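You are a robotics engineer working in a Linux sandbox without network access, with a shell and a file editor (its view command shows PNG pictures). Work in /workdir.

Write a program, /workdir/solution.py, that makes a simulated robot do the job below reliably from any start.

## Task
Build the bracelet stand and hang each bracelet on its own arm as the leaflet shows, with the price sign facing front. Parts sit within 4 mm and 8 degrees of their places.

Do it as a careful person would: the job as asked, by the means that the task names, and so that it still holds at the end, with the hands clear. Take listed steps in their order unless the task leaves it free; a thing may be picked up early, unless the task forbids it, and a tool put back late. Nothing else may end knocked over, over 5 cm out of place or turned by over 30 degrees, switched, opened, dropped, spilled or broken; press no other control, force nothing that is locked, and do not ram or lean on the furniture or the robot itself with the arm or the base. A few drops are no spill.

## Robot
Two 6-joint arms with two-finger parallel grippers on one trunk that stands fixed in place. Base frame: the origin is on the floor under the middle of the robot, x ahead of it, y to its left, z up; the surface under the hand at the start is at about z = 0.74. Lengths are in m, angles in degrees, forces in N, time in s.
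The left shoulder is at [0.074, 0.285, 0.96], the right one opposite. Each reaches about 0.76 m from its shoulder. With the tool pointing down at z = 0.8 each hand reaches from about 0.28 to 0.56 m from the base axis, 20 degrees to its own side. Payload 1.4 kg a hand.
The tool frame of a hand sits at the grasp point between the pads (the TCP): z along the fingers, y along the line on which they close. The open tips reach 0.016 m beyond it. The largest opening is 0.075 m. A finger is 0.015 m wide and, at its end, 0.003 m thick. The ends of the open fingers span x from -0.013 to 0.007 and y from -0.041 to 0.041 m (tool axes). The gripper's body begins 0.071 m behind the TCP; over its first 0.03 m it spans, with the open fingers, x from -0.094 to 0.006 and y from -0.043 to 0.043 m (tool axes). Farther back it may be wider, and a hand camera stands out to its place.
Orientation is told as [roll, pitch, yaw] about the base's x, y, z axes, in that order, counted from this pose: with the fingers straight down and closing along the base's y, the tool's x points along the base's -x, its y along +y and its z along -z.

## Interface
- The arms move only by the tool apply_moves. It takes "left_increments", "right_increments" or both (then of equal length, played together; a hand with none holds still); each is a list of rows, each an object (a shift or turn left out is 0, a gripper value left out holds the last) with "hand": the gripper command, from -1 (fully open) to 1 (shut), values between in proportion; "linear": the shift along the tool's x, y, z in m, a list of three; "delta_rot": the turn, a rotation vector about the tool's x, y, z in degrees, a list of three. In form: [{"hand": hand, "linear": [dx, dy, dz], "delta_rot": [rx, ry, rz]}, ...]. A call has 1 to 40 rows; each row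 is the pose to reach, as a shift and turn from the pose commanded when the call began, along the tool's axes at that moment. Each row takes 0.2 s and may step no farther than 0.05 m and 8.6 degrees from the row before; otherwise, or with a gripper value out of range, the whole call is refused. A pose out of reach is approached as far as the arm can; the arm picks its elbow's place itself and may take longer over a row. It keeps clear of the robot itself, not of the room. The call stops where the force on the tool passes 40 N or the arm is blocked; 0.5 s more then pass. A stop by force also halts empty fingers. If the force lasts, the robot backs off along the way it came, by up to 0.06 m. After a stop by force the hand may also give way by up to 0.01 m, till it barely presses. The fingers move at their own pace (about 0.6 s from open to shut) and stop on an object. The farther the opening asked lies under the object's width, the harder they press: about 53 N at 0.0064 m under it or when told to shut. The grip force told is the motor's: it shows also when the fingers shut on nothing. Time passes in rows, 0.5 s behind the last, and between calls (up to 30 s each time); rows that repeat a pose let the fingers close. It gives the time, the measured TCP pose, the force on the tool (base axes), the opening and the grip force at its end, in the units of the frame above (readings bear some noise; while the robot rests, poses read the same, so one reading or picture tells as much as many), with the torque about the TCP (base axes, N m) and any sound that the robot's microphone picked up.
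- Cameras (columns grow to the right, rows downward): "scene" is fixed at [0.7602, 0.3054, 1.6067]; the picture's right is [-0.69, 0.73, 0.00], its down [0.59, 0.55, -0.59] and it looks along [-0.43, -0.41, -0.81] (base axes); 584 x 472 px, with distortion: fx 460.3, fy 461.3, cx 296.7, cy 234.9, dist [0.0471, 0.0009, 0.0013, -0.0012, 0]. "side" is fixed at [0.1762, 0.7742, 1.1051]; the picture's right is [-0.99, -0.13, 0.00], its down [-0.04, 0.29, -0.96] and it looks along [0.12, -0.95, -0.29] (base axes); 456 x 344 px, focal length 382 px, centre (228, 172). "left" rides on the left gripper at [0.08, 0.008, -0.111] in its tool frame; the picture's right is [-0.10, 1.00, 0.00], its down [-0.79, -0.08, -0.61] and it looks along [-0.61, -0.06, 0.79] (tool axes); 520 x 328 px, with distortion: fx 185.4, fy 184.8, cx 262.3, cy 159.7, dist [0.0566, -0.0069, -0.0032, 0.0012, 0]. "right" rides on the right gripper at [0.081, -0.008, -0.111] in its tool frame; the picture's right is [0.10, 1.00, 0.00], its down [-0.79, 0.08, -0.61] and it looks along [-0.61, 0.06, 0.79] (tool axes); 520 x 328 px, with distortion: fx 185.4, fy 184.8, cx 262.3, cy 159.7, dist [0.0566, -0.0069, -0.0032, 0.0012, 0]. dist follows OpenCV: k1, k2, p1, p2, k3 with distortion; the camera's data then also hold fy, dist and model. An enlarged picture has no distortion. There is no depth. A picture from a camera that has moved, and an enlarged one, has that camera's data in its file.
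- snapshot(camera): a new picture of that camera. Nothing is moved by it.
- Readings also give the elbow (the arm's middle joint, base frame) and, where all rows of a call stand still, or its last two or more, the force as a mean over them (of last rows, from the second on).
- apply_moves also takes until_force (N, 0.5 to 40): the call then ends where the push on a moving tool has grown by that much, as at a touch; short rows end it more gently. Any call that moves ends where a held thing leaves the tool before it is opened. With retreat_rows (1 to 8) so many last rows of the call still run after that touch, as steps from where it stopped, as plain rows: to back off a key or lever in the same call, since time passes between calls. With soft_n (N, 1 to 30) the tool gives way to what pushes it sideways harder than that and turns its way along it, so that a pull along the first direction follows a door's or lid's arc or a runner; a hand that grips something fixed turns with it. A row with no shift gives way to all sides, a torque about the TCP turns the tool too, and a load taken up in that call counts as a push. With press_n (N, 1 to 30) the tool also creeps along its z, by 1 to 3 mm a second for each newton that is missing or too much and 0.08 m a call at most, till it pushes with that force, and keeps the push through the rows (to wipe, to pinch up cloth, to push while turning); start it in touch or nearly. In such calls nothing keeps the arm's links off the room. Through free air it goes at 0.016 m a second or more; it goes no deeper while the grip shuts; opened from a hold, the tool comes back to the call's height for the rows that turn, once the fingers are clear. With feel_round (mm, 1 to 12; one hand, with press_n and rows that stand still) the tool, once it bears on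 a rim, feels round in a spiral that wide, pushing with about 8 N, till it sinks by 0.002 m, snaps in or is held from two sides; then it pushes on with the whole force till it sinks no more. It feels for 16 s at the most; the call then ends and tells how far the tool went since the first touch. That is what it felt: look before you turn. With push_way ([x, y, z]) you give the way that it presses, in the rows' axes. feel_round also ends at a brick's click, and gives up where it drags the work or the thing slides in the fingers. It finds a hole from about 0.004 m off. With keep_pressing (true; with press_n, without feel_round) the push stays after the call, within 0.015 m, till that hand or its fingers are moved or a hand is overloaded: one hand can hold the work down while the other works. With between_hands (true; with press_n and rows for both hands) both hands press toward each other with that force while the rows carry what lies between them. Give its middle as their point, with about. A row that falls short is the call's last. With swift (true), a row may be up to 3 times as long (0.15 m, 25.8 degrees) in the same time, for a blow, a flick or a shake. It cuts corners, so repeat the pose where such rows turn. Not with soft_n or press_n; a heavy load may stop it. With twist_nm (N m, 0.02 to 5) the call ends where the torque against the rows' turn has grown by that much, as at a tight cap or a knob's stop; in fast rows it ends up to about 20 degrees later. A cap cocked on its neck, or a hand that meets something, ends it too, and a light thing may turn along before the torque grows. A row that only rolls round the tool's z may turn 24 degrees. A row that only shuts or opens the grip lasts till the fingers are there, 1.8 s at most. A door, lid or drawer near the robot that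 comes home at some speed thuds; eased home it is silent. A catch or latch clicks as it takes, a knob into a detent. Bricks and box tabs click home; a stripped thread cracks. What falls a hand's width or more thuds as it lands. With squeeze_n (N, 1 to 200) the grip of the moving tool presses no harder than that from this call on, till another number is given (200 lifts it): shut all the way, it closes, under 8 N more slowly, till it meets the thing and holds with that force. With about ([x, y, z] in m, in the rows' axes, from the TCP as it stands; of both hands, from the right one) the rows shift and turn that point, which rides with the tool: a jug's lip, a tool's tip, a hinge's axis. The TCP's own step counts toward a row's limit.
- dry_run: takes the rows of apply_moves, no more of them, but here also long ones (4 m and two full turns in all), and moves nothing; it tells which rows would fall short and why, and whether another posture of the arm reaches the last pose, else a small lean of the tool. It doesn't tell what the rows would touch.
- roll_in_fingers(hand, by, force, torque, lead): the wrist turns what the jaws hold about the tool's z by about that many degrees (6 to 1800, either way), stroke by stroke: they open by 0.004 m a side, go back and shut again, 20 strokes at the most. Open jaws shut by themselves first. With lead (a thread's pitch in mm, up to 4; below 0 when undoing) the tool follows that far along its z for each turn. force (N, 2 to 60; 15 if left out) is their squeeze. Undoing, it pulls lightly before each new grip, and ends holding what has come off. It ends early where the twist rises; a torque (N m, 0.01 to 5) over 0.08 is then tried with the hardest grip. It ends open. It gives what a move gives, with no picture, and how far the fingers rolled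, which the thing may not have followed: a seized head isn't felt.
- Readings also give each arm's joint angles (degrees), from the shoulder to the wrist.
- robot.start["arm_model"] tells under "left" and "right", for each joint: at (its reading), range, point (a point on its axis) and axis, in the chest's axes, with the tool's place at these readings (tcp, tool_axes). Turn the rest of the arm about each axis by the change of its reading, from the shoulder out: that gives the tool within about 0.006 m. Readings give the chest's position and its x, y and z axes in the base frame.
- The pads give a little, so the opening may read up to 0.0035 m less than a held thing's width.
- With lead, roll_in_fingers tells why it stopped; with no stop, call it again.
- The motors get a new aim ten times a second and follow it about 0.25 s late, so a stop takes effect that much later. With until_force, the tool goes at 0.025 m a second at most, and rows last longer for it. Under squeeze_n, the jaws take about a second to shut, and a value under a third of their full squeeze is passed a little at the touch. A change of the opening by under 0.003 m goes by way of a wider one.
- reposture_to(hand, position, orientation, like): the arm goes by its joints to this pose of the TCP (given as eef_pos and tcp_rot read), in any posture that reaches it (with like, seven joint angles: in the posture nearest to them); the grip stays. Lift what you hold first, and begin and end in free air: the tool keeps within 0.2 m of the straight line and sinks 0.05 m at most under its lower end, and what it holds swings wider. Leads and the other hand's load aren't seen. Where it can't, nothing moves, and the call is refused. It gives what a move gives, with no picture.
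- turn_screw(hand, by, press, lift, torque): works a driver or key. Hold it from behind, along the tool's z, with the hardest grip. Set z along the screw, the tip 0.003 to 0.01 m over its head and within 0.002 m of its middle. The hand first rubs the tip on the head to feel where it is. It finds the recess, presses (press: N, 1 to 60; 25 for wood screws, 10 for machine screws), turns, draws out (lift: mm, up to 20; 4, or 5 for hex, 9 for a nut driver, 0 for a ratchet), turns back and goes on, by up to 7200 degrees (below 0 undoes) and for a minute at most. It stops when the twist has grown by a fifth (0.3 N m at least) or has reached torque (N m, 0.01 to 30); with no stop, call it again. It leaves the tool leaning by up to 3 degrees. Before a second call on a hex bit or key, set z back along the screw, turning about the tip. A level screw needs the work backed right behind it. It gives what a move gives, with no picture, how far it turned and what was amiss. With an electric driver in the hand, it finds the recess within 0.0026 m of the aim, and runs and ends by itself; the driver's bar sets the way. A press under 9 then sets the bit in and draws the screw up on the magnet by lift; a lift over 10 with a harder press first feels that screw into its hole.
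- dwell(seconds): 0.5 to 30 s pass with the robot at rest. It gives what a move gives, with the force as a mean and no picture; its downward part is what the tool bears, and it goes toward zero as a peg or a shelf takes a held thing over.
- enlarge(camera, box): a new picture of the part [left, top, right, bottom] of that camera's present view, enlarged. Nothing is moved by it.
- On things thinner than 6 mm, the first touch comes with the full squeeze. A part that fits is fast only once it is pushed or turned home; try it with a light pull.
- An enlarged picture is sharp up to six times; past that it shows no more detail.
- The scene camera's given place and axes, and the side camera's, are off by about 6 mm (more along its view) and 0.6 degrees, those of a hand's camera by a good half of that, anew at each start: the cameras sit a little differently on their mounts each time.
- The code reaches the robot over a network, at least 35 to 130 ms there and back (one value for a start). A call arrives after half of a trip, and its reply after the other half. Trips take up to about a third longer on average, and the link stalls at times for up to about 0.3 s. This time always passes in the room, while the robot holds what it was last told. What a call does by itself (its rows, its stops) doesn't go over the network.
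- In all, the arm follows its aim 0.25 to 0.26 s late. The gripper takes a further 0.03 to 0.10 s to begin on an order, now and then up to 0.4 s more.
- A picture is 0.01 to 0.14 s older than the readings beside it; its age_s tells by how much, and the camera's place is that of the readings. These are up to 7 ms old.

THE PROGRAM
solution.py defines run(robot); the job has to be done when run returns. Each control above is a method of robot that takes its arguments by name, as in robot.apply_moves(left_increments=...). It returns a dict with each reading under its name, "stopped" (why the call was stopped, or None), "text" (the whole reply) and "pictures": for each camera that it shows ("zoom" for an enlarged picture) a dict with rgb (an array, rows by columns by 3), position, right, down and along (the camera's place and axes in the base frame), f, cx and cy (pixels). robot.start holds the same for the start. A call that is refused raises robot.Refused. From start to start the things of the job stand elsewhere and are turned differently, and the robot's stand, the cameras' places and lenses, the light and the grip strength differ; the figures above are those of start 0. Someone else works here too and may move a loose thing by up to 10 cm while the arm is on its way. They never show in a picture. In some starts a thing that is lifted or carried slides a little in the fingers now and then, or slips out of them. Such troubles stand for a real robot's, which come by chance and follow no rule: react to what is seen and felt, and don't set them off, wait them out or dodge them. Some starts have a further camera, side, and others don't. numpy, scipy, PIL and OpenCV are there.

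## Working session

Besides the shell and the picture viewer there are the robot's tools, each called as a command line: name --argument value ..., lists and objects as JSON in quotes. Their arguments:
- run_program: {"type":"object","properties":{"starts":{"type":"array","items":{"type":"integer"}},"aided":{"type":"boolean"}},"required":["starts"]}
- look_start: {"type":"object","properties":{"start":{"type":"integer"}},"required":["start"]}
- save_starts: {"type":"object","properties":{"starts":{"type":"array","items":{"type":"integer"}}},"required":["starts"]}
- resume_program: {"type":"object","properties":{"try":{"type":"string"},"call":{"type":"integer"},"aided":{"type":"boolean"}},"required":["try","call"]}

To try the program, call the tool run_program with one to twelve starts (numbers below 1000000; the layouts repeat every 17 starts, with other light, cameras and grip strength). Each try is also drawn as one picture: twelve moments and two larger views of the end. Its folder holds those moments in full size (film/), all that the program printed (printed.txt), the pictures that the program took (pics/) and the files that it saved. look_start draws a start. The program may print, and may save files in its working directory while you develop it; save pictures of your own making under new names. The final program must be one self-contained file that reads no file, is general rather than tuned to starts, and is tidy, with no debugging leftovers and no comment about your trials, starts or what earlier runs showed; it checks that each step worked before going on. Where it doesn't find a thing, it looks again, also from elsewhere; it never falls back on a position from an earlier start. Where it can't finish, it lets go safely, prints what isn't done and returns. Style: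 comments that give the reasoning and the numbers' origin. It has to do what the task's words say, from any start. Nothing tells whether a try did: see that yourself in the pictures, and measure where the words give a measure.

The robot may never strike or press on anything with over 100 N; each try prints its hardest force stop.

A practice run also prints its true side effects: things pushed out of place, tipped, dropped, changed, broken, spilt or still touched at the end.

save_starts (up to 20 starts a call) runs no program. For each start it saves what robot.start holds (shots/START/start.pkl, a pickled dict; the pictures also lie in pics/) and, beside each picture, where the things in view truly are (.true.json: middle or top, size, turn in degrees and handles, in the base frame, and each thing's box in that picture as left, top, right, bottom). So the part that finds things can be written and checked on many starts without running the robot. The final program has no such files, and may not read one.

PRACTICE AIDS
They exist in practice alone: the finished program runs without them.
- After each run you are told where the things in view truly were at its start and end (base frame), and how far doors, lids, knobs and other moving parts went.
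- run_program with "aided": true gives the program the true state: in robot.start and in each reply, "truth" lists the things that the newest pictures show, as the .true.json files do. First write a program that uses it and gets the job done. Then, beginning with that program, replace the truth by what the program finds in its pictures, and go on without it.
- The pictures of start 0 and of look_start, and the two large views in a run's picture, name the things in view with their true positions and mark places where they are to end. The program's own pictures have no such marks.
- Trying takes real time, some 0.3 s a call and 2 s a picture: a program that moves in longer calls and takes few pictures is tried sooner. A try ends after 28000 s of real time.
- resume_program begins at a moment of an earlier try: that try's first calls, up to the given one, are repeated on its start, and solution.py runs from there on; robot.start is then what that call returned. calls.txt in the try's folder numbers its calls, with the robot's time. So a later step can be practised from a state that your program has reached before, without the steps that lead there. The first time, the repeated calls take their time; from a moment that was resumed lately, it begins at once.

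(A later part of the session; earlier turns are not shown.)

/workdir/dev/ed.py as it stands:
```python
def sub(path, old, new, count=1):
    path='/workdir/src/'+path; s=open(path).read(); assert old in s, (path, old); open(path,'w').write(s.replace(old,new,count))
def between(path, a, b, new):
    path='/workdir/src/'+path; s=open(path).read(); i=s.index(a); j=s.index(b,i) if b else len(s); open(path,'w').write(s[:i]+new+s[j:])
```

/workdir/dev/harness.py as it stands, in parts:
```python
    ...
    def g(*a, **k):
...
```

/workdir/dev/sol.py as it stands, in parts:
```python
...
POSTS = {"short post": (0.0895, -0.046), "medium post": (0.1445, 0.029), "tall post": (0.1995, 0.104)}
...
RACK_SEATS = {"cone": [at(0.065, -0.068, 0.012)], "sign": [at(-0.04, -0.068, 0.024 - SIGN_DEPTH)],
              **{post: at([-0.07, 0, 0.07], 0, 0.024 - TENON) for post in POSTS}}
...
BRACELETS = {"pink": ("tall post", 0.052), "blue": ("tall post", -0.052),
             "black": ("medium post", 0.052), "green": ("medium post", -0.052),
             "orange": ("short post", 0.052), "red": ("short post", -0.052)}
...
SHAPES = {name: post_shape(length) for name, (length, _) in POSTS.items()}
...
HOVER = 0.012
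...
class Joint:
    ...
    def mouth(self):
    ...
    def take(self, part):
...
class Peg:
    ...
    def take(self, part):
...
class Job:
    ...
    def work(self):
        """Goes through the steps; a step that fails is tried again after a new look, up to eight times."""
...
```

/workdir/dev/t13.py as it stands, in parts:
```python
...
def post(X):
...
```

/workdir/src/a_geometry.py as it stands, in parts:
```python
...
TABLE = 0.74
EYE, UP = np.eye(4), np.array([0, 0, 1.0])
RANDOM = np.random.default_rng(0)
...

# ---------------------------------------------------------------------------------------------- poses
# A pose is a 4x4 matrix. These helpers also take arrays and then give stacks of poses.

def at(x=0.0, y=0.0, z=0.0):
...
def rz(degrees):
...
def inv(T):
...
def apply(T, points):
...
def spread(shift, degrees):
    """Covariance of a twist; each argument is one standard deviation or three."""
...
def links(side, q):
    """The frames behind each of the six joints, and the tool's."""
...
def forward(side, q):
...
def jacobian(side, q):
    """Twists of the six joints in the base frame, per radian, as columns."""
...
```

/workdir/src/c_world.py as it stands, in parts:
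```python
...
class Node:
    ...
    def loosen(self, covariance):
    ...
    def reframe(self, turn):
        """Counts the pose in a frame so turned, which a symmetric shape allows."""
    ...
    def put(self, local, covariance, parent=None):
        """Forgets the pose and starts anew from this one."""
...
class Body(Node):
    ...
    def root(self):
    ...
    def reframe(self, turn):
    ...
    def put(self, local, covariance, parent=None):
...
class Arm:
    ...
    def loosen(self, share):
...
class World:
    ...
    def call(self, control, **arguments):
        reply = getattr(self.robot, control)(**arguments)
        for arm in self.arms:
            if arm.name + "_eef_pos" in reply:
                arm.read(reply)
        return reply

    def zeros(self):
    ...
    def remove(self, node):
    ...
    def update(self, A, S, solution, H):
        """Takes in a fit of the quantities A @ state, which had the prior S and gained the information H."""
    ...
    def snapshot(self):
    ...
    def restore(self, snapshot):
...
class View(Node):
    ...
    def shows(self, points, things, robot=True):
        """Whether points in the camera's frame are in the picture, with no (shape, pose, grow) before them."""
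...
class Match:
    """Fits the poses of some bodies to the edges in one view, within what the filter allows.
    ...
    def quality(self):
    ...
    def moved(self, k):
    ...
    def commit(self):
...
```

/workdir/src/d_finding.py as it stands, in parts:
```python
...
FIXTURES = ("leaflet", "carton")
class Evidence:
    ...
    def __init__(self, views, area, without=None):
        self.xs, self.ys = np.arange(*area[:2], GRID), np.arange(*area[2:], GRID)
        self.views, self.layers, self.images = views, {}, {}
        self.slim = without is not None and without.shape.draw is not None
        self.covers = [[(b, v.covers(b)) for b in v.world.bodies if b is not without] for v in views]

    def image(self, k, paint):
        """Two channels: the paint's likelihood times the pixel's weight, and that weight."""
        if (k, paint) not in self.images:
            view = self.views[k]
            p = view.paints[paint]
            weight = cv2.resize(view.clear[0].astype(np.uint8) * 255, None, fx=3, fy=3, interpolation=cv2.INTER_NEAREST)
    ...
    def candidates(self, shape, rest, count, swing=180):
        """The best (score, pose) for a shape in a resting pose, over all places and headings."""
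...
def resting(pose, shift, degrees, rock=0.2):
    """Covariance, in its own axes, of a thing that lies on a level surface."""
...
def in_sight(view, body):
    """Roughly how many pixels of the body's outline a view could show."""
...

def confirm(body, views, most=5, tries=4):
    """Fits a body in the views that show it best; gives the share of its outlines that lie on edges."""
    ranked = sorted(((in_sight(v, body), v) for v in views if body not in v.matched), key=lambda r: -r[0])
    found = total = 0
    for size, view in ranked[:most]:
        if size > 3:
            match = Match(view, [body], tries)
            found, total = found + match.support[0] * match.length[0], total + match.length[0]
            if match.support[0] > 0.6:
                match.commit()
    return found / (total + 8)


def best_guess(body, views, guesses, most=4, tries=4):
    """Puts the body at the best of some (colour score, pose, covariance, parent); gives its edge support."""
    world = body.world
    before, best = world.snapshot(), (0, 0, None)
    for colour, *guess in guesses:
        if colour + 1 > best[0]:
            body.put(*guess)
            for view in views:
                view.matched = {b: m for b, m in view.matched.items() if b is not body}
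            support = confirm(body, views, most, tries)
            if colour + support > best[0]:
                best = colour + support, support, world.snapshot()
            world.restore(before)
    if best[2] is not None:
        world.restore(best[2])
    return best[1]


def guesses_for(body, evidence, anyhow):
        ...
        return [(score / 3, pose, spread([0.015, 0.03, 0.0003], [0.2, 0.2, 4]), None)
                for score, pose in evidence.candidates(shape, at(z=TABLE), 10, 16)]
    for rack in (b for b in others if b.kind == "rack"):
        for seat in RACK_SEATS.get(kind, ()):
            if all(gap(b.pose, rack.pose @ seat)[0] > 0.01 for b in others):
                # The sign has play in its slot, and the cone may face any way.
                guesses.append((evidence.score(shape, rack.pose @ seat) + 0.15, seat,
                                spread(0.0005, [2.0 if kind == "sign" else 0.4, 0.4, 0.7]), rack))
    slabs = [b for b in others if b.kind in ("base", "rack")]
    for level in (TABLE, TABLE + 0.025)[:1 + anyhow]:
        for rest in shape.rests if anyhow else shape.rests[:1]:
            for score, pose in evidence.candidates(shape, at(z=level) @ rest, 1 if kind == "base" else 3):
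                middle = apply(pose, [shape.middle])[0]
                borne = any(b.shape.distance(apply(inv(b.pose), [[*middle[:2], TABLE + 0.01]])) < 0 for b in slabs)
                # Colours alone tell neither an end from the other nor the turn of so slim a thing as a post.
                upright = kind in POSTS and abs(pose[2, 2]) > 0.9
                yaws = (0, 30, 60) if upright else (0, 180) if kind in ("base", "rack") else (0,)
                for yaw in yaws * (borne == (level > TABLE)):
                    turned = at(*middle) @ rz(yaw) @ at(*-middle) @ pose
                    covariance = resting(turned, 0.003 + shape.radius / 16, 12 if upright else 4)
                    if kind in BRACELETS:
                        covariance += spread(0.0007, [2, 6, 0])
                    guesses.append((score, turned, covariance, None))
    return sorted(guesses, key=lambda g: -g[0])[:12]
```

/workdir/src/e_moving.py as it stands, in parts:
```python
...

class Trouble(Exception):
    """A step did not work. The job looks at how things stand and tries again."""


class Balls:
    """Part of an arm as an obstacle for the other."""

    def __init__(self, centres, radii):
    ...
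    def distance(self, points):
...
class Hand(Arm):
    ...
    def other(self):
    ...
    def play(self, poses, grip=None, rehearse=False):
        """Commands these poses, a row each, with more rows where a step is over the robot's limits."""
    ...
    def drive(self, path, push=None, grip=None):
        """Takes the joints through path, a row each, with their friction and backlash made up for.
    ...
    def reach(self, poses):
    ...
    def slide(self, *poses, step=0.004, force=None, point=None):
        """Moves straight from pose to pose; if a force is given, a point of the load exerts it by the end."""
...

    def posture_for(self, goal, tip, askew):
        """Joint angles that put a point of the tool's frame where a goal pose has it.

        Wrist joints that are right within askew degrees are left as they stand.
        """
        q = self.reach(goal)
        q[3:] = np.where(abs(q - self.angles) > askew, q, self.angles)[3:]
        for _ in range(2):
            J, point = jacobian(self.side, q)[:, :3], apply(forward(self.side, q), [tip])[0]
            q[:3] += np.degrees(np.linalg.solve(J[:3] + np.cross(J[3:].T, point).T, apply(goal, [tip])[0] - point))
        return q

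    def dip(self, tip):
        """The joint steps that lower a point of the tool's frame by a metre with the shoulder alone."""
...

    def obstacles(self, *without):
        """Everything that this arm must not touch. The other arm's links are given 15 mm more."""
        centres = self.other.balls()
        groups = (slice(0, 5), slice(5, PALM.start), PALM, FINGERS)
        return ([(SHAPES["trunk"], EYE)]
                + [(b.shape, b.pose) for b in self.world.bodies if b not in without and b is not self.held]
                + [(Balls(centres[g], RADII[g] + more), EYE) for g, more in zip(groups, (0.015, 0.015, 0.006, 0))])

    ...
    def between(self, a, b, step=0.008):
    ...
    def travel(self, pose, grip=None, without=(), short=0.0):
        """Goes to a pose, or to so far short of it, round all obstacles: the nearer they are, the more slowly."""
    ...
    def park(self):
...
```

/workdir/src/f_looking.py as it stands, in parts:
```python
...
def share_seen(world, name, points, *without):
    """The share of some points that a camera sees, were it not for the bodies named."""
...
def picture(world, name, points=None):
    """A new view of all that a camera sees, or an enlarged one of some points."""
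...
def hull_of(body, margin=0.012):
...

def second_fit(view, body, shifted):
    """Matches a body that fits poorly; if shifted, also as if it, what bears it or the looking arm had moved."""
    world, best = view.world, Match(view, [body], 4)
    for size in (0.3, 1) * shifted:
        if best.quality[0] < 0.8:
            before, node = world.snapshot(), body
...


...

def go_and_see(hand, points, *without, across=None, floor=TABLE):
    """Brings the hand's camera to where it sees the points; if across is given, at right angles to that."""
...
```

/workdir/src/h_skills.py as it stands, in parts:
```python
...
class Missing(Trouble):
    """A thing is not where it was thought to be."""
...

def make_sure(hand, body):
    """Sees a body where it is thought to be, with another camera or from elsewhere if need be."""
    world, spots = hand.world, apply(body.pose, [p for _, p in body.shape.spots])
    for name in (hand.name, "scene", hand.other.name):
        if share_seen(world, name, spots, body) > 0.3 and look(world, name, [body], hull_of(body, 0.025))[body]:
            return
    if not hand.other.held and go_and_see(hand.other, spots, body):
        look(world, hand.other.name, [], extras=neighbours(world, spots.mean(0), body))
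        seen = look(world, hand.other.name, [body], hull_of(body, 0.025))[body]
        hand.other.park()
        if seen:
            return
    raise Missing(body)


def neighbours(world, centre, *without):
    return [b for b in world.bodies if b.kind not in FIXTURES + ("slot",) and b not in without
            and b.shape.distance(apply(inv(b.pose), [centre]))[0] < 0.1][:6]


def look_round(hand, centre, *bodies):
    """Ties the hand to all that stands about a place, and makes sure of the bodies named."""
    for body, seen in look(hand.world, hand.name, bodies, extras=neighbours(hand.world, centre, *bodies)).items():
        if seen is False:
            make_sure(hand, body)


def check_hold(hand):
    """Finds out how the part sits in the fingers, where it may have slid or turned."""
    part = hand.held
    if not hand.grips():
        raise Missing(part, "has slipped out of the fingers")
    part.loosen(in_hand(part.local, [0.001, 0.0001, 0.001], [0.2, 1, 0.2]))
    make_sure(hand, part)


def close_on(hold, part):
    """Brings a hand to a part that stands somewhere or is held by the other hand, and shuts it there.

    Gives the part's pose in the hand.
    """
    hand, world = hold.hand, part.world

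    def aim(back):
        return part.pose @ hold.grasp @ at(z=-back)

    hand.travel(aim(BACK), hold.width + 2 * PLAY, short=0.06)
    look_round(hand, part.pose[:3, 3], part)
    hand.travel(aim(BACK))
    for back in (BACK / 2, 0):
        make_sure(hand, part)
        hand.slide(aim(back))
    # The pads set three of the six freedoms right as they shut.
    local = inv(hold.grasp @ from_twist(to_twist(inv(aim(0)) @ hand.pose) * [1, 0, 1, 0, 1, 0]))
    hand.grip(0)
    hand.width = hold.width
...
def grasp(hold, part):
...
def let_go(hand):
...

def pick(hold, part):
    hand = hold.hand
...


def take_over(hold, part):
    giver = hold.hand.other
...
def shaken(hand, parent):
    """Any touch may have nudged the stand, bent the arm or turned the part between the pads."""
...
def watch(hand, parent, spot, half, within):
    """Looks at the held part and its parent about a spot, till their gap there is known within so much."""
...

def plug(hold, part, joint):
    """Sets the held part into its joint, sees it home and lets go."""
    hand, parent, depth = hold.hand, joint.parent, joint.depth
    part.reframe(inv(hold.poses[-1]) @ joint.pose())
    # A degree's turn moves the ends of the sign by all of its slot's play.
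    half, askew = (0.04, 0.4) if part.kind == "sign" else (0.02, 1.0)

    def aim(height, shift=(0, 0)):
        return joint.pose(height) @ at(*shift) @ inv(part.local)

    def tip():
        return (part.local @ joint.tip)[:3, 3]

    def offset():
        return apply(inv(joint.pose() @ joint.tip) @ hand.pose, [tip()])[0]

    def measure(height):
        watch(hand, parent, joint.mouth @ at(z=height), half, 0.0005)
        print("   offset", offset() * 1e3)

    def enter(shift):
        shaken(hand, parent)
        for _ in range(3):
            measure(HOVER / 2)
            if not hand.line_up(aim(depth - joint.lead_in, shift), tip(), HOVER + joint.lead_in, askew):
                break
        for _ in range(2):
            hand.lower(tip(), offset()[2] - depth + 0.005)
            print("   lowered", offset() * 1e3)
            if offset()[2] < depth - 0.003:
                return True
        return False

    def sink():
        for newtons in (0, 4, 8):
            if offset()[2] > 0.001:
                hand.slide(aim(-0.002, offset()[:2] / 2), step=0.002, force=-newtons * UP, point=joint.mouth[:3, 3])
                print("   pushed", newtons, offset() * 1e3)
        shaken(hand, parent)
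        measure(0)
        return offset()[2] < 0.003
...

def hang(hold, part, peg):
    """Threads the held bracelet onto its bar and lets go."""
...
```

```bash
cd /workdir; cat dev/pk.py dev/t14.py dev/t16.py dev/ins.py; ls data shots | head -60
```

```text
import sys,io,zlib,pickle,glob,types
src=open('/workdir/dev/sol.py').read()+open('/workdir/dev/harness.py').read()
exec(compile(src,'sol','exec'),globals())
DEV['robot']=None
def load(run,n): return Loader(io.BytesIO(zlib.decompress(open(glob.glob(f'/workdir/runs/{run}*/dbg/{n:03d}.pk')[0],'rb').read()))).load()
def ck(run,n): return restore(glob.glob(f'/workdir/runs/{run}*/ck{n}.pkl')[0])
from dbg import *
from feas import layout
import time,sys
def start(s,skip=(1,)):
    W=World(type('R',(),dict(start=load(s)))); i=0; V=[]
    for h,k,r,p in survey(s):
        for a in W.arms: a.read(r)
        if k in('open','shut'):
            v=View(W,h,p); arm=W.cameras[h].parent; m0=W.cameras[h].local; m=Match(v,[Fingertip(arm,1),Fingertip(arm,-1)],6,.8); 
            if m.score>.55: m.commit()
            W.remove(v); W.tips=getattr(W,'tips',[])+[(m.score,to_twist(inv(m0)@W.cameras[h].local)*[1e3,1e3,1e3,57,57,57])]
        elif k=='view':
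            if i%7 not in skip: V.append(View(W,h,p))
            i+=1
    return W,V
if __name__=='__main__':
  M=[]
  for s in range(17):
    W,V=start(s); L=layout(s); t0=time.time(); M+=[t[1] for t in W.tips[:2]]
    c=Evidence(V,WORK_AREA).candidates(SHAPES['base'],at(z=TABLE),2); t1=time.time()
    b=Body(W,'base',EYE,0*np.eye(6))
    sup=best_guess(b,V,[(sc,T@F,resting(T,.012,4)) for sc,T in c[:1] for F in (EYE,rz(180))],12,10)
    print(s,'tips',np.array([t[0] for t in W.tips]),'cand',[round(x[0],2) for x in c],'%.0f %.0f'%tuple(np.array(gap(c[0][1],L['base'][1]))*[1e3,1]),'sup %.2f'%sup,to_twist(inv(L['base'][1])@b.pose)[[0,1,5]]*[1e3,1e3,57],np.array([v.matched.get(b,(0,))[0] for v in V]).round(1),'%.1f %.1f'%(t1-t0,time.time()-t1))
  print(np.mean(M,0),np.std(M,0))
from t14 import *
def stock(s):
    W,V=start(s); L=layout(s); t0=time.time(); out=[]
    for kind in ['base','rack','tall post','medium post','leaflet','carton','bar','bar','bar',*BRACELETS,'sign','short post','cone']:
        b=Body(W,kind,at(z=-1),0*np.eye(6)); E=Evidence(V,WORK_AREA,b)
        G=guesses_for(b,E,[at(z=TABLE)@b.shape.rests[0]],1 if kind=='base' else 3)
        sup=best_guess(b,V,G,*((12,10) if kind=='base' else (4,3)))
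        if kind in BRACELETS:
            T=b.pose; Body(W,'slot',at(T[0,3],T[1,3],TABLE)@rz(np.degrees(np.arctan2(-T[0,1],T[1,1]))),0*np.eye(6))
        if kind=='base': fix=L['base'][1]@inv(b.pose)
        c=[T for k,T in L.values() if k==kind]
        if c:
            d,a=gap(chain(np.array(c),b.shape.turns),fix@b.pose); i=np.argmin(d+a/1000); 
            sc=E.score(b.shape,b.pose); bad=d[i]>.014 or a[i]>10; (bad or sc<.3 or sup<.75) and out.append(f'{kind[:3]} {sc:.2f} {sup:.2f} {d[i]*1e3:.0f}/{a[i]:.0f}' +'!!'*bool(bad))
        elif sup<.8: out.append(f'{kind[:3]} {E.score(b.shape,b.pose):.2f} {sup:.2f}')
    print(s,'|'.join(out),'%.0fs'%(time.time()-t0),flush=True)
    return W,V
if __name__=='__main__':
    ims=[]
    for s in map(int,sys.argv[1:]):
        W,V=stock(s); ims+=[draw(V[i],W.bodies[-1:]+[b for b in W.bodies if b.kind=='leaflet']) for i in (4,7,8)]
    save('../v/a.png',mont(ims[:12],3))
import sys,re,glob
for r in sys.argv[1:]:
  for d in sorted(glob.glob(f'/workdir/runs/{r}*')):
    print(d.split('/')[-1]); n=0; out=''
    for l in open(d+'/log.txt'):
        l=l.strip()
        if l.startswith('nudge'): n+=1; continue
        if n: out+=f' n{n}'; n=0
        v=[float(x) for x in re.findall(r'-?\d+\.\d*',l)]
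        if l.startswith('plug'): out=l.split('] ')[-1]+':'
        elif l.startswith('lowered'): out+=' L(%.1f,%.1f,%.0f)'%tuple(v)
        elif l.startswith('pushed'): out+=' P%s(%.1f)'%(l.split()[1],v[-1])
        elif l.startswith('offset'): out+=' o' if v[2]>4 else ' o(%.1f)'%v[2]
        elif l.startswith('go_and'): out+=' G'
        elif l.startswith(('DONE','RECOVER')) and out.endswith((')','o')) and ':' in out: print(' ',out[:700]); out=''
data:
survey0.pkl
survey1.pkl
survey10.pkl
survey11.pkl
survey12.pkl
survey13.pkl
survey14.pkl
survey15.pkl
survey16.pkl
survey2.pkl
survey3.pkl
survey4.pkl
survey5.pkl
survey6.pkl
survey7.pkl
survey8.pkl
survey9.pkl

shots:
0
1
10
11
12
13
14
15
16
17
18
2
24
3
31
34
35
4
41
5
51
6
7
8
9
```

```bash
cd /workdir; python dev/ins.py 026_start3 026_start4 025 | cut -c1-420
```

```text
026_start3
  tall post: o n5 o n3 o n14 L(0.5,-0.3,17) L(0.5,-0.3,17) o n3 o n15 o n11 L(-0.1,0.2,15) L(-0.1,0.3,14) P0(1.0) P4(0.9) o(0.2)
  medium post: o n6 o L(0.2,-0.9,16) L(0.4,-1.1,14) P0(0.1) G o(0.4)
  short post: o n1 o L(0.6,0.3,15) P0(0.3) G o(0.4)
  bar: o n7 o n4 o n15 L(0.8,1.6,19) L(1.5,2.5,19) o n2 o n15 o n2 L(0.1,1.0,19) L(1.8,2.4,19) G o n5 o n9 o n3 L(-1.1,-0.5,10) P0(1.9) P4(1.6) P8(-2.0) o(0.8)
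  bar: G o n4 o n2 o n3 L(-1.3,-2.1,11) P0(0.9) o(1.0)
  bar: G o n3 o n12 o L(-0.9,-0.1,15) L(-1.0,-0.3,15) P0(0.2) o(-0.0)
  cone: o n15 o n5 o n3 L(0.7,-0.9,8) P0(-0.5) G o(0.3)
  sign: G G o n7 o n15 o n9 L(0.1,0.0,9) L(0.1,0.0,9) G G o n4 o n15 o n11 L(-0.2,-0.0,10) L(0.0,-0.1,5) P0(0.1) o(-0.1)
026_start4
  tall post: G o n2 o n6 o L(0.5,-0.3,17) L(0.5,-0.3,17) o n7 o L(0.1,0.1,15) L(-0.1,0.3,15) o n4 o n3 o L(0.8,-0.9,14) P0(0.7) o(1.1)
  medium post: o n4 o L(-0.2,-0.5,16) L(0.5,-1.1,13) P0(-0.3) G G o(0.4)
  short post: o n7 o n1 o L(0.1,-0.5,16) L(0.1,-0.5,16) o n3 o L(-0.3,-0.3,17) L(-0.4,-0.3,17) o n2 o L(1.3,-0.5,16) L(1.3,-0.5,16) o n1 o n2 o L(0.5,-0.9,14) P0(-0.7) G G o(-0.5)
  bar: G o n4 o n5 o n2 L(-0.2,-0.3,10) P0(0.7) o(-0.1)
  bar: G o n4 o n4 o L(-0.7,-0.7,15) P0(0.1) G G o(0.1)
  bar: G G o n1 o n3 o L(-0.1,-0.4,16) L(-0.1,-0.4,16) G o n5 o n11 o n1 L(-0.5,-1.2,13) P0(0.6) G o(0.5)
  cone: G o n2 n1 o n5 n3 n2 n1 o n1 n1 n2 L(0.9,-0.5,8) P0(-0.4) o(0.1)
  sign: o n4 o n4 o L(-0.4,0.1,10) L(-0.6,-0.4,10) o n1 o n4 o n15 L(0.2,0.5,10) L(-0.0,0.6,10) o L(1.0,-0.1,7) L(0.8,-0.0,7) o n8 o n3 o n6 L(-0.6,-0.0,10) L(-0.6,-0.0,10) o n2 o n4 o L(0.6,-0.1,7) P0(0.6) o(0.2)
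025_start0
025_start3
025_start4
025_start9
```

```bash
cd /workdir; grep -l feel_round dev/* runs/*/calls.txt 2>/dev/null | head; grep -h -m2 feel_round runs/*/calls.txt | cut -c1-300 | head; ls runs | wc -l; for e in exp1 exp2 exp4 exp5 exp6 exp7; do echo "== $e"; head -c 500 dev/$e.py; done
```

```text
55
== exp1
def run(robot):
    DEV['robot']=robot
    job=Job(robot); W=job.world; job.prepare(); job.take_stock(); checkpoint(job)
    base=job.things['base']; n='medium post'; b=job.things[n]
    seat=at(0,POSTS[n][1],BASE_TOP-TENON); way=[(0,0,.015),(0,0,.03)]
    G,w,c=b.shape.grasps(4000); opts=[]
    for h in W.arms:
        f=best_grasps(h,[Site(base.pose@seat,way),Site(b.pose@b.shape.turns,way)],G,w,c+blind_cost(G),h.obstacles(b))
        if f: opts.append((f[0],h))
    (cost,g,width,(P,Q)),h=min(o== exp2
def run(robot):
    DEV['robot']=robot
    job=Job(robot); W=job.world; h=W.arms[1]
    q0=np.array([25.,0,110,25,15,30])
    W.arms[0].park(); h.travel(forward(-1,q0))
    for k in range(14):
        T=at(*uniform(-.02,.02,3))@forward(-1,q0); q=h.q.copy(); h.slide(T)
        print('slide miss',h.angles-inverse(-1,T),(h.pose-T)[:3,3]*1e3)
    print(h.leads)
    for k in range(10):
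        c=np.array([1,1,1,1,1,1.])*(1 if k%4<2 else -1); q=h.q.copy(); t=time.time(); h.creep(c)
        lead=.75*np== exp4
def run(robot):
    DEV['robot']=robot
    job=Job(robot); W=job.world; job.prepare(); job.take_stock(); steps=job.steps()
    part,joint=steps[0]
    hold=plan(part,joint)[0]; hand=hold.hand; pick(hold,part); hold=plan(part,joint)[0]
    part.reframe(inv(hold.poses[-1]) @ joint.pose()); depth=joint.depth; parent=joint.parent
    aim=lambda h,x=0,y=0: at(x,y)@joint.pose(h) @ inv(part.local)
    off=lambda: to_twist(inv(joint.mouth) @ part.pose @ joint.tip)*MM
    hand.travel(aim(depth + HOVER+.0== exp5
def run(robot):
    W=World(robot); Hand.slide=_slide
    for h in W.arms:
        x,y,_=h.pose[:3,3]; h.drive(h.between(h.angles,h.reach(tool(x-.02,y,1.02,0,6)),.02)[1:]); h.park()
    for h in W.arms:
        for x,y,z,yaw,tilt in [(.33,.2,1.0,-10,5),(.45,.1,1.02,-20,35),(.56,.1,1.04,-25,60),(.62,.25,1.1,0,80),(.38,.0,1.0,-45,25)]:
            P=tool(x,y*h.side,z,yaw*h.side,tilt)
            try:
                h.travel(P)
                for k in range(12):
                    h.slide(at(*(R== exp6
def run(robot):
    DEV['robot']=robot; sys.stdout=Tee()
    job=Job(robot); job.prepare(); job.take_stock(); W=job.world; base=job.things['base']; h=job.hands[1]; rec=[]
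    c=base.pose[:3,3]
    def shot(tag,j):
        v=picture(W,h.name,hull_of(base,0.0))
        snap=W.snapshot(); v.loosen(spread(0.003,0.5)); m=Match(v,[base],6); T=m.moved(0)
        H=m.H; W.restore(snap); W.remove(v)
        cam=inv(W.cameras[h.name].pose)@v.pose
        rec.append(dict(tag=tag,j=j,q=h.q.copy(),cmd=invers== exp7
def run(robot):
    DEV['robot']=robot; sys.stdout=Tee()
    job=Job(robot); job.prepare(); W=job.world; rec=[]
    for h in job.hands:
        s=h.side; h.travel(tool(.33,.15*s,1.02,-20*s,10)); h.grip(.03)
        for k,(x,y,z,yaw,tilt) in enumerate([(.26,.1,.98,0,0),(.3,.1,.97,0,-20),(.33,.3,.93,0,-15),(.3,.2,.93,-60,10)]):
            try:
                h.travel(tool(x,y*s,z,yaw*s,tilt)); v=picture(W,h.name); pickle.dump((v.pose,v.f,v.centre,v.rgb),open(f'v{s}_{k}.pkl','wb')); W.remove(v)
 
```

```bash
cd /workdir; grep -E "nudge|offset|lowered|^plug" runs/026_start3/log.txt | sed -n '1,64p' | cut -c1-130
```

```text
plug c47 t125 cpu11 right cost 0.0 at [ 70.2  -0.8 125.9] tall post
   offset [ 2.7 -4.2 29.3]
    nudge [  55. -143.  270. -390.  113.  124.] [  68. -174.  277. -389.  101.  121.]
    nudge [-21.   0.  -9.   0.   0.   0.] [-34.  -1.   3.  -9.   7.   3.]
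    nudge [-0.  0. -9.  0.  0.  0.] [-6.  1. -6.  3. -3. -6.]
    nudge [-0.  0. -9.  0.  0.  0.] [-4. -7. -6.  0. -2.  1.]
    nudge [-0.  0. -7.  0.  0.  0.] [ 4.  2. -8.  7.  2.  4.]
   offset [-3.6  6.9 33.6]
    nudge [13. 46.  8.  0.  0.  0.] [34. 46. 28. -7. -4. -3.]
    nudge [  0.   0. -13.   0.   0.   0.] [ 5. -3.  0. -5.  7.  3.]
    nudge [  0.   0. -11.   0.   0.   0.] [ -3.   6. -14.   8.  -1.  -3.]
   offset [-3.7  4.1 29.5]
    nudge [-9. -0. -0.  0.  0.  0.] [ -9.   4. -10.  10.   5.  11.]
    nudge [-8. -0. -0.  0.  0.  0.] [-28. -11.  10.  -7. -13.  -9.]
    nudge [ 8. -0. -0.  0.  0.  0.] [ 14.   9. -15.   7.   2.   3.]
    nudge [12. -0.  0.  0.  0.  0.] [  4.  -6.   9. -11.   6.   1.]
    nudge [12. -0.  0.  0.  0.  0.] [ 1.  2. -7.  6.  0.  1.]
    nudge [12. -0.  0.  0.  0.  0.] [ 9.  4. -5.  1. -1. -1.]
    nudge [ 6. -0.  0.  0.  0.  0.] [12. -2. -4.  7.  1.  2.]
    nudge [-13.  -0.   9.   0.   0.   0.] [-15.   1.   5.  -5.   2.   4.]
    nudge [-16.  -0.   9.   0.   0.   0.] [-23. -10.  54. -14.  -7. -11.]
    nudge [  7.  -0. -42.   0.   0.   0.] [ 18.   4. -76.  11.  -5.  -2.]
    nudge [ 7.  0. 33.  0.  0.  0.] [13.  2. 51.  8.  5.  3.]
    nudge [ -0.  -0. -18.   0.   0.   0.] [ -2.  -1.  -8. -12.   4.   1.]
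    nudge [ -0.  -0. -18.   0.   0.   0.] [ 3. -1. -6.  3. -8.  1.]
    nudge [ -0.  -0. -13.   0.   0.   0.] [-5.  1. -9.  1.  7.  2.]
   lowered [ 0.5 -0.3 16.7]
   lowered [ 0.5 -0.3 16.7]
   offset [-4.   6.  31.4]
    nudge [ 0.  0. 13.  0.  0.  0.] [-0. -4. 40. -2. -0.  1.]
    nudge [  0.   0. -20.   0.   0.   0.] [  4.  -6. -36.  -6.  -2.  -2.]
    nudge [ 0.  0. 16.  0.  0.  0.] [ 5.  2. 10.  1.  2. -1.]
   offset [-3.9  5.8 31.5]
    nudge [0. 0. 9. 0. 0. 0.] [-1. -1.  1. -1. -1. -1.]
    nudge [0. 0. 9. 0. 0. 0.] [-0.  1.  0.  1.  5.  9.]
    nudge [0. 0. 9. 0. 0. 0.] [-11.  -2.   3.  -5.  -5. -11.]
    nudge [0. 0. 9. 0. 0. 0.] [-5.  4. -9. 13. -7. -2.]
    nudge [0. 0. 9. 0. 0. 0.] [ 1. -1. 35. -6. 10.  9.]
    nudge [  0.   0. -21.   0.   0.   0.] [ -2.   4. -68.   4.  -5.  -2.]
    nudge [ 0.  0. 47.  0.  0.  0.] [-1. -8. 39.  3. -1.  0.]
    nudge [0. 0. 8. 0. 0. 0.] [-1. -1.  3. -3. -1. -1.]
    nudge [0. 0. 8. 0. 0. 0.] [15.  2. -0. -0.  2.  5.]
    nudge [0. 0. 8. 0. 0. 0.] [ 0.  0. 38. -3. -0.  2.]
    nudge [  0.   0. -33.   0.   0.   0.] [-3. -5.  3. -8.  3. -5.]
    nudge [  0.   0. -33.   0.   0.   0.] [ -5.   6. -55.  11.  -6.   2.]
    nudge [ 0.  0. 19.  0.  0.  0.] [11. -1.  4. -2.  0.  1.]
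    nudge [ 0.  0. 19.  0.  0.  0.] [-5. -1.  2. -2. -2. -4.]
    nudge [ 0.  0. 19.  0.  0.  0.] [-3.  5. -5.  7. 12.  8.]
   offset [-4.   6.  31.9]
    nudge [ 0.  0. 10.  0.  0.  0.] [ 5. -1. 46. -2. -7. -1.]
    nudge [  0.   0. -36.   0.   0.   0.] [-9. -8. -7. -8.  1. -5.]
    nudge [  0.   0. -36.   0.   0.   0.] [ -2.   9. -52.  11.   4.   6.]
    nudge [ 0.  0. 24.  0.  0.  0.] [ 2. -0. 33.  2.  0.  3.]
    nudge [  0.   0. -10.   0.   0.   0.] [ -2. -11.  11. -15.  -5.  -6.]
    nudge [  0.   0. -13.   0.   0.   0.] [  5.   5. -12.   8.   2.   4.]
    nudge [  0.   0. -10.   0.   0.   0.] [ -8.   2. -45.   6.  -4.  -9.]
    nudge [ 0.  0. 36.  0.  0.  0.] [  2.  -6.  83. -16.   5.   2.]
    nudge [  0.   0. -47.   0.   0.   0.] [ -2.   5. -90.   4.   0.   1.]
    nudge [ 0.  0. 44.  0.  0.  0.] [16. -6. 92. -3.  2.  3.]
    nudge [  0.   0. -48.   0.   0.   0.] [  3.  12. -53.  16.  -3.   4.]
   lowered [-0.1  0.2 15.1]
   lowered [-0.1  0.3 13.7]
   offset [0.1 0.6 0.2]
plug c133 t282 cpu14 right cost 0.0 at [60.1  1.1 99.2] medium post
```

```bash
cd /workdir; cp -r src src_026; cat > /tmp/e1.py <<'EOF'
import sys; sys.path.insert(0,'/workdir/dev')
from ed import *
# ---- looking
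between('f_looking.py','def second_fit(','def go_and_see(','''def neighbours(world, centre, *without):
    near = [(b.shape.distance(apply(inv(b.pose), [centre]))[0], b) for b in world.bodies
            if b.kind not in FIXTURES + ("slot",) and b not in without]
    return [b for distance, b in sorted(near, key=lambda n: n[0])[:6] if distance < 0.1]


def second_fit(view, body, shifted):
    """Matches a body that fits poorly; if shifted, also as if it, what bears it or the looking arm had moved."""
    world = view.world
    # What is joined to it must fit as well. Where that has been seen in its place, only the body can have moved.
    kin = [b for b in world.bodies if b is not body and b.root is body.root and in_sight(view, b) > 3]
    steady = any(view.matched.get(b, (0, 0, 0))[2] > 30 for b in kin)
    bodies = [body] + [b for b in kin if not steady and b.kind not in BRACELETS][:4]
    best = Match(view, bodies, 4)
    for size in (0.3, 1) * shifted:
        if best.quality[0] < 0.72:
            before, node = world.snapshot(), body
            while isinstance(node, Body) and (node is body or not steady):
                node.loosen(node.give * size ** 2)
                node = node.parent
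            for arm in {body.root.parent, view.parent.parent} - {None}:
                arm.loosen(4 * size ** 2)
            match = Match(view, bodies, int(20 * size))
            if (match.quality[0] > max(best.quality[0] + 0.12, 0.72) and match.score > best.score + 0.03
                    and match.length[0] > 0.6 * best.length[0]):
                best = match
            else:
                world.restore(before)
    good = best.support[0] > 0.58 and best.weakest[0] > 0.25
    if good:
        best.commit()
    return bool(good)


def fit(view, bodies, extras=(), shifted=True):
    """Matches bodies, and extras where they fit. Tells for each body: True, False, or None if it is unseen."""
    verdict, together = dict.fromkeys(bodies), [*bodies, *extras]
    while together:
        match = Match(view, together, 4)
        seen = [b for b, length in zip(together, match.length) if length >= 8]
        good = [b for b, quality in zip(together, match.quality) if quality > (0.8 if b in bodies else 0.7)]
        verdict.update({b: b in good for b, length in zip(together, match.length) if length >= 16 and b in bodies})
        if good == seen:
            match.commit()
            break
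        together = good
    return {b: second_fit(view, b, shifted) if seen is False else seen for b, seen in verdict.items()}


def look(world, name, bodies, points, enlarged=True, shifted=True):
    """Takes a picture and matches the bodies named, along with what else stands about the points."""
    view = picture(world, name, points if enlarged else None)
    verdict = fit(view, bodies, neighbours(world, points.mean(0), *bodies), shifted)
    world.remove(view)
    return verdict


''')
# ---- skills
between('h_skills.py','def make_sure(','def check_hold(','''def make_sure(hand, body):
    """Sees a body where it is thought to be, with another camera or from elsewhere if need be."""
    world, spots = hand.world, apply(body.pose, [p for _, p in body.shape.spots])
    for name in (hand.name, "scene", hand.other.name):
        if share_seen(world, name, spots, body) > 0.3 and look(world, name, [body], hull_of(body, 0.025))[body]:
            return
    if not hand.other.held and go_and_see(hand.other, spots, body):
        look(world, hand.other.name, [], spots, enlarged=False)
        seen = look(world, hand.other.name, [body], hull_of(body, 0.025))[body]
        hand.other.park()
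        if seen:
            return
    raise Missing(body)


def look_round(hand, centre, *bodies):
    """Ties the hand to all that stands about a place, and makes sure of the bodies named."""
    for body, seen in look(hand.world, hand.name, bodies, centre[None], enlarged=False).items():
        if seen is False:
            make_sure(hand, body)


''')
between('h_skills.py','def pick(','def take_over(','''def comes_along(hand, bearer, seat):
    """Whether the thing that the held part stood in looks rather lifted with it than left behind."""
    world = hand.world
    view, before = picture(world, hand.name), world.snapshot()
    left = Match(view, [bearer], 4).score
    bearer.put(inv(seat), spread(0.002, 2), hand.held)
    lifted = Match(view, [bearer], 4).score
    world.restore(before)
    world.remove(view)
    print("   along %.2f %.2f" % (left, lifted))
    return lifted > max(left + 0.2, 0.6)


def pick(hold, part):
    hand, bearer, seat = hold.hand, part.parent, part.local
    hand.other.park()
    grasp(hold, part)
    start = hand.pose
    if bearer is not None and part.kind in POSTS:
        # A tenon can wedge in its hole.
        hand.slide(at(z=0.014) @ start, step=0.003)
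        if comes_along(hand, bearer, seat):
            hand.slide(start, step=0.002)
            part.put(seat, spread(0.0005, 1), bearer)
            let_go(hand)
            raise Missing(bearer, "was lifted with the " + part.kind)
    hand.slide(at(z=0.032) @ start, step=0.003)
    check_hold(hand)


''')
between('h_skills.py','def plug(','def hang(','''def plug(hold, part, joint):
    """Sets the held part into its joint, sees it home and lets go."""
    hand, parent, depth = hold.hand, joint.parent, joint.depth
    part.reframe(inv(hold.poses[-1]) @ joint.pose())
    # A degree's turn moves the ends of the sign by all of its slot's play.
    half, askew = (0.04, 0.4) if part.kind == "sign" else (0.02, 1.0)

    def aim(height, shift=(0, 0), yaw=0):
        return joint.pose(height) @ at(*shift) @ rz(yaw) @ inv(part.local)

    def tip():
        return (part.local @ joint.tip)[:3, 3]

    def offset():
        return apply(inv(joint.pose() @ joint.tip) @ hand.pose, [tip()])[0]

    def poised(shift, askew):
        return hand.poised(aim(depth - joint.lead_in, shift), tip(), HOVER + joint.lead_in, askew)

    def wiggle(middle):
        """Small rounds under a light push keep the joints from sticking, so that the hole can lead the part."""
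        height = offset()[2] - 0.005
        hand.slide(*[aim(height, middle + 0.0008 * rz(a)[:2, 0], 2 * askew * rz(a)[1, 0]) for a in range(45, 720, 60)],
                   aim(height, middle), force=0 * UP, point=UP)
        print("   wiggled", offset() * 1e3)

    def enter(shift):
        shaken(hand, parent)
        for _ in range(2):
            watch(hand, parent, joint.mouth @ at(z=HOVER / 2), half, 0.0005)
            print("   offset", offset() * 1e3)
            if hand.line_up(lambda: poised(shift, askew), askew) < 0.5:
                break
        hand.lower(tip(), offset()[2] - depth + 0.005)
        print("   lowered", offset() * 1e3)
        if offset()[2] > depth - 0.004:
            wiggle(np.zeros(2))
        return offset()[2] < depth - 0.003

    def sink():
        for _ in range(2):
            for newtons in (0, 4, 8):
                if offset()[2] > 0.001:
                    hand.slide(aim(-0.002, offset()[:2] / 2), step=0.002, force=-newtons * UP, point=joint.mouth[:3, 3])
                    print("   pushed", newtons, offset() * 1e3)
            shaken(hand, parent)
            watch(hand, parent, joint.mouth, half, 0.001)
            print("   offset", offset() * 1e3)
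            if offset()[2] < 0.0025:
                return True
            wiggle(np.zeros(2))
        return False

    hand.other.park()
    hand.travel(aim(depth + HOVER + 0.004), short=0.05)
    check_hold(hand)
    look_round(hand, joint.mouth[:3, 3], parent, part)
    # The soft wrist lets a blocked part skid away from it but not toward it, so the aim is a little short.
    strut = apply(inv(joint.mouth), [links(hand.side, hand.reach(aim(depth)))[4][:3, 3]])[0]
    short = joint.lead_in / 3 * np.clip(5 * strut[:2] / max(strut[2], 0.01), -1, 1)
    hand.travel(at(z=0.002) @ forward(hand.side, poised(short, 0)))
    for attempt in range(12):
        # Should the sight be a little off, later tries scatter round the aim.
        if enter(short + RANDOM.normal(0, 0.00015 * min(attempt, 5), 2)):
            if sink():
                break
            hand.slide(aim(depth + 0.003, offset()[:2]), aim(depth + HOVER), step=0.002)
        else:
            hand.lower(tip(), offset()[2] - depth - HOVER)
    else:
        raise Trouble(f"the {part.kind} does not enter its joint")
    joint.take(part)
    let_go(hand)
    make_sure(hand, part)


''')
# ---- moving
between('e_moving.py','    def posture_for(','    def obstacles(','''    def dip(self, q, tip):
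        """The joint steps that lower a point of the tool's frame by a metre with the shoulder alone."""
        frames = links(self.side, q)
        return np.array([0, np.degrees(1 / apply(inv(frames[0] @ at(0.02)) @ frames[6], [tip])[0, 0]), 0, 0, 0, 0])

    def poised(self, goal, tip, height, askew):
        """The posture from which the shoulder alone, lowering tip by height, puts it where a goal pose has it.

        Wrist joints that are right within askew degrees are left as they stand.
        """
        q = self.reach(goal)
        q[3:] = np.where(abs(q - self.angles) > askew, q, self.angles)[3:]
        for _ in range(2):
            J, point = jacobian(self.side, q)[:, :3], apply(forward(self.side, q), [tip])[0]
            q[:3] += np.degrees(np.linalg.solve(J[:3] + np.cross(J[3:].T, point).T, apply(goal, [tip])[0] - point))
        return q - height * self.dip(q, tip)

    def line_up(self, posture, askew):
        """Nudges the joints to the angles that posture() gives; tells how many degrees the farthest went.

        A move of all joints ends 1 to 2 mm off, but a joint that is let be stays put. So each is nudged
        only while it reads wrong; 0.06 degrees of yaw or elbow are some 0.4 mm. A nudge has about that
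        much noise itself, so the demand is eased as they go on.
        """
        start, extra = self.q, np.zeros(6)
        for count in range(12):
            step, before = posture() - self.angles, self.q
            off = abs(step) > np.array([0.06, 0.45, 0.06, askew, askew, askew]) * (1 + count / 10)
            if not off.any():
                break
            self.drive([self.angles + off * (step + np.sign(step) * extra)])
            extra = np.where(off & (abs(self.q - before) < 0.02), extra + 0.04, 0)
            print("    nudge", (step * off * 100).round(), ((self.q - before) * 100).round())
        return abs(self.q - start).max()

    def lower(self, tip, by):
        path = self.angles + np.linspace(0, by, 2 + int(abs(by) / 0.002))[1:, None] * self.dip(self.angles, tip)
        self.drive(path, 0 * path)

''')
sub('c_world.py','''        reply = getattr(self.robot, control)(**arguments)
''','''        try:
            reply = getattr(self.robot, control)(**arguments)
        except self.robot.Refused as refusal:
            raise Trouble(f"{control} was refused: {refusal}") from refusal
''')
sub('e_moving.py','''class Trouble(Exception):
    """A step did not work. The job looks at how things stand and tries again."""


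''','')
sub('a_geometry.py','''

# ---------------------------------------------------------------------------------------------- poses''','''

class Trouble(Exception):
    """A step did not work. The job looks at how things stand and tries again."""


# ---------------------------------------------------------------------------------------------- poses''')
# ---- finding
sub('d_finding.py','''        self.covers = [[(b, v.covers(b)) for b in v.world.bodies if b is not without] for v in views]
''','''        self.covers = [[(b, v.covers(b)) for b in v.world.bodies if b is not without] for v in views]

    def sees(self, point):
        """In how many of the views a point is not hidden."""
        return sum(v.shows(apply(inv(v.pose), [point]), [(b.shape, inv(v.pose) @ b.pose, 0.002) for b, _ in covers])[0]
                   for v, covers in zip(self.views, self.covers))
''')
between('d_finding.py','def confirm(','def best_guess(','''def confirm(body, views, most=5, tries=4, unseen=0):
    """Fits a body in the views that show it best.

    Gives the share of its outlines that lie on edges, which tends to unseen where little of it shows.
    """
    ranked = sorted(((in_sight(v, body), v) for v in views if body not in v.matched), key=lambda r: -r[0])
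    found, total = 0, 8 + 22 * unseen
    for size, view in ranked[:most]:
        if size > 3:
            match = Match(view, [body], tries)
            found, total = found + match.support[0] * match.length[0], total + match.length[0]
            if match.support[0] > 0.6:
                match.commit()
    return (found + 30 * unseen) / total


''')
between('d_finding.py','    slabs = [b for b in others',None,'''    slabs = [b for b in others if b.kind in ("base", "rack")]

    def possible(pose, level):
        middle = apply(pose, [shape.middle])[0]
        borne = any(b.shape.distance(apply(inv(b.pose), [[*middle[:2], TABLE + 0.01]])) < 0 for b in slabs)
        return borne == (level > TABLE) and (shape.draw is None or middle[0] < 0.78 and evidence.sees(middle) > 1)

    for level in (TABLE, TABLE + 0.025)[:1 + anyhow]:
        for rest in shape.rests if anyhow else shape.rests[:1]:
            found = [c for c in evidence.candidates(shape, at(z=level) @ rest, 16) if possible(c[1], level)]
            for score, pose in found[:1 if kind == "base" else 4]:
                middle = apply(pose, [shape.middle])[0]
                # Colours alone tell neither an end from the other nor the turn of so slim a thing as a post.
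                upright = kind in POSTS and abs(pose[2, 2]) > 0.9
                for yaw in (0, 30, 60) if upright else (0, 180) if kind in ("base", "rack") else (0,):
                    turned = at(*middle) @ rz(yaw) @ at(*-middle) @ pose
                    covariance = resting(turned, 0.003 + shape.radius / 16, 12 if upright else 4)
                    if kind in BRACELETS:
                        covariance += spread(0.0007, [2, 6, 0])
                    # The rack's ends are told apart by what stands in it.
                    filled = sum(max(evidence.score(SHAPES[part], turned @ seat) for seat in RACK_SEATS[part])
                                 for part in ("tall post", "medium post")) if kind == "rack" else 0
                    guesses.append((score + filled / 2, turned, covariance, None))
    return sorted(guesses, key=lambda g: -g[0])[:14]
''')
EOF
python /tmp/e1.py; cat dev/dbg.py | head -40
```

```text
import cv2,numpy as np,pickle
from mont import mont,save,load
import sol
from sol import *
np.set_printoptions(precision=2,suppress=True,linewidth=200)
def draw(view,bodies=None,z=1,img=None,col=(0,255,255)):
    W=view.world; im=cv2.resize(view.rgb,None,fx=z,fy=z,interpolation=cv2.INTER_CUBIC) if img is None else img
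    bodies=W.bodies if bodies is None else bodies; C=inv(view.pose)
    for b in bodies:
        P,u,n=view.trace(b.shape,C@b.pose,[(o.shape,C@o.pose,-2e-4) for o in W.bodies if o is not b],b.kind!='fingertip')
        for x,y in (u+.5)*z-.5: cv2.circle(im,(int(round(x*16)),int(round(y*16))),int(8+4*z),col,-1,cv2.LINE_AA,4)
    return im
def survey(s): return pickle.load(open(f'/workdir/data/survey{s}.pkl','rb'))
```

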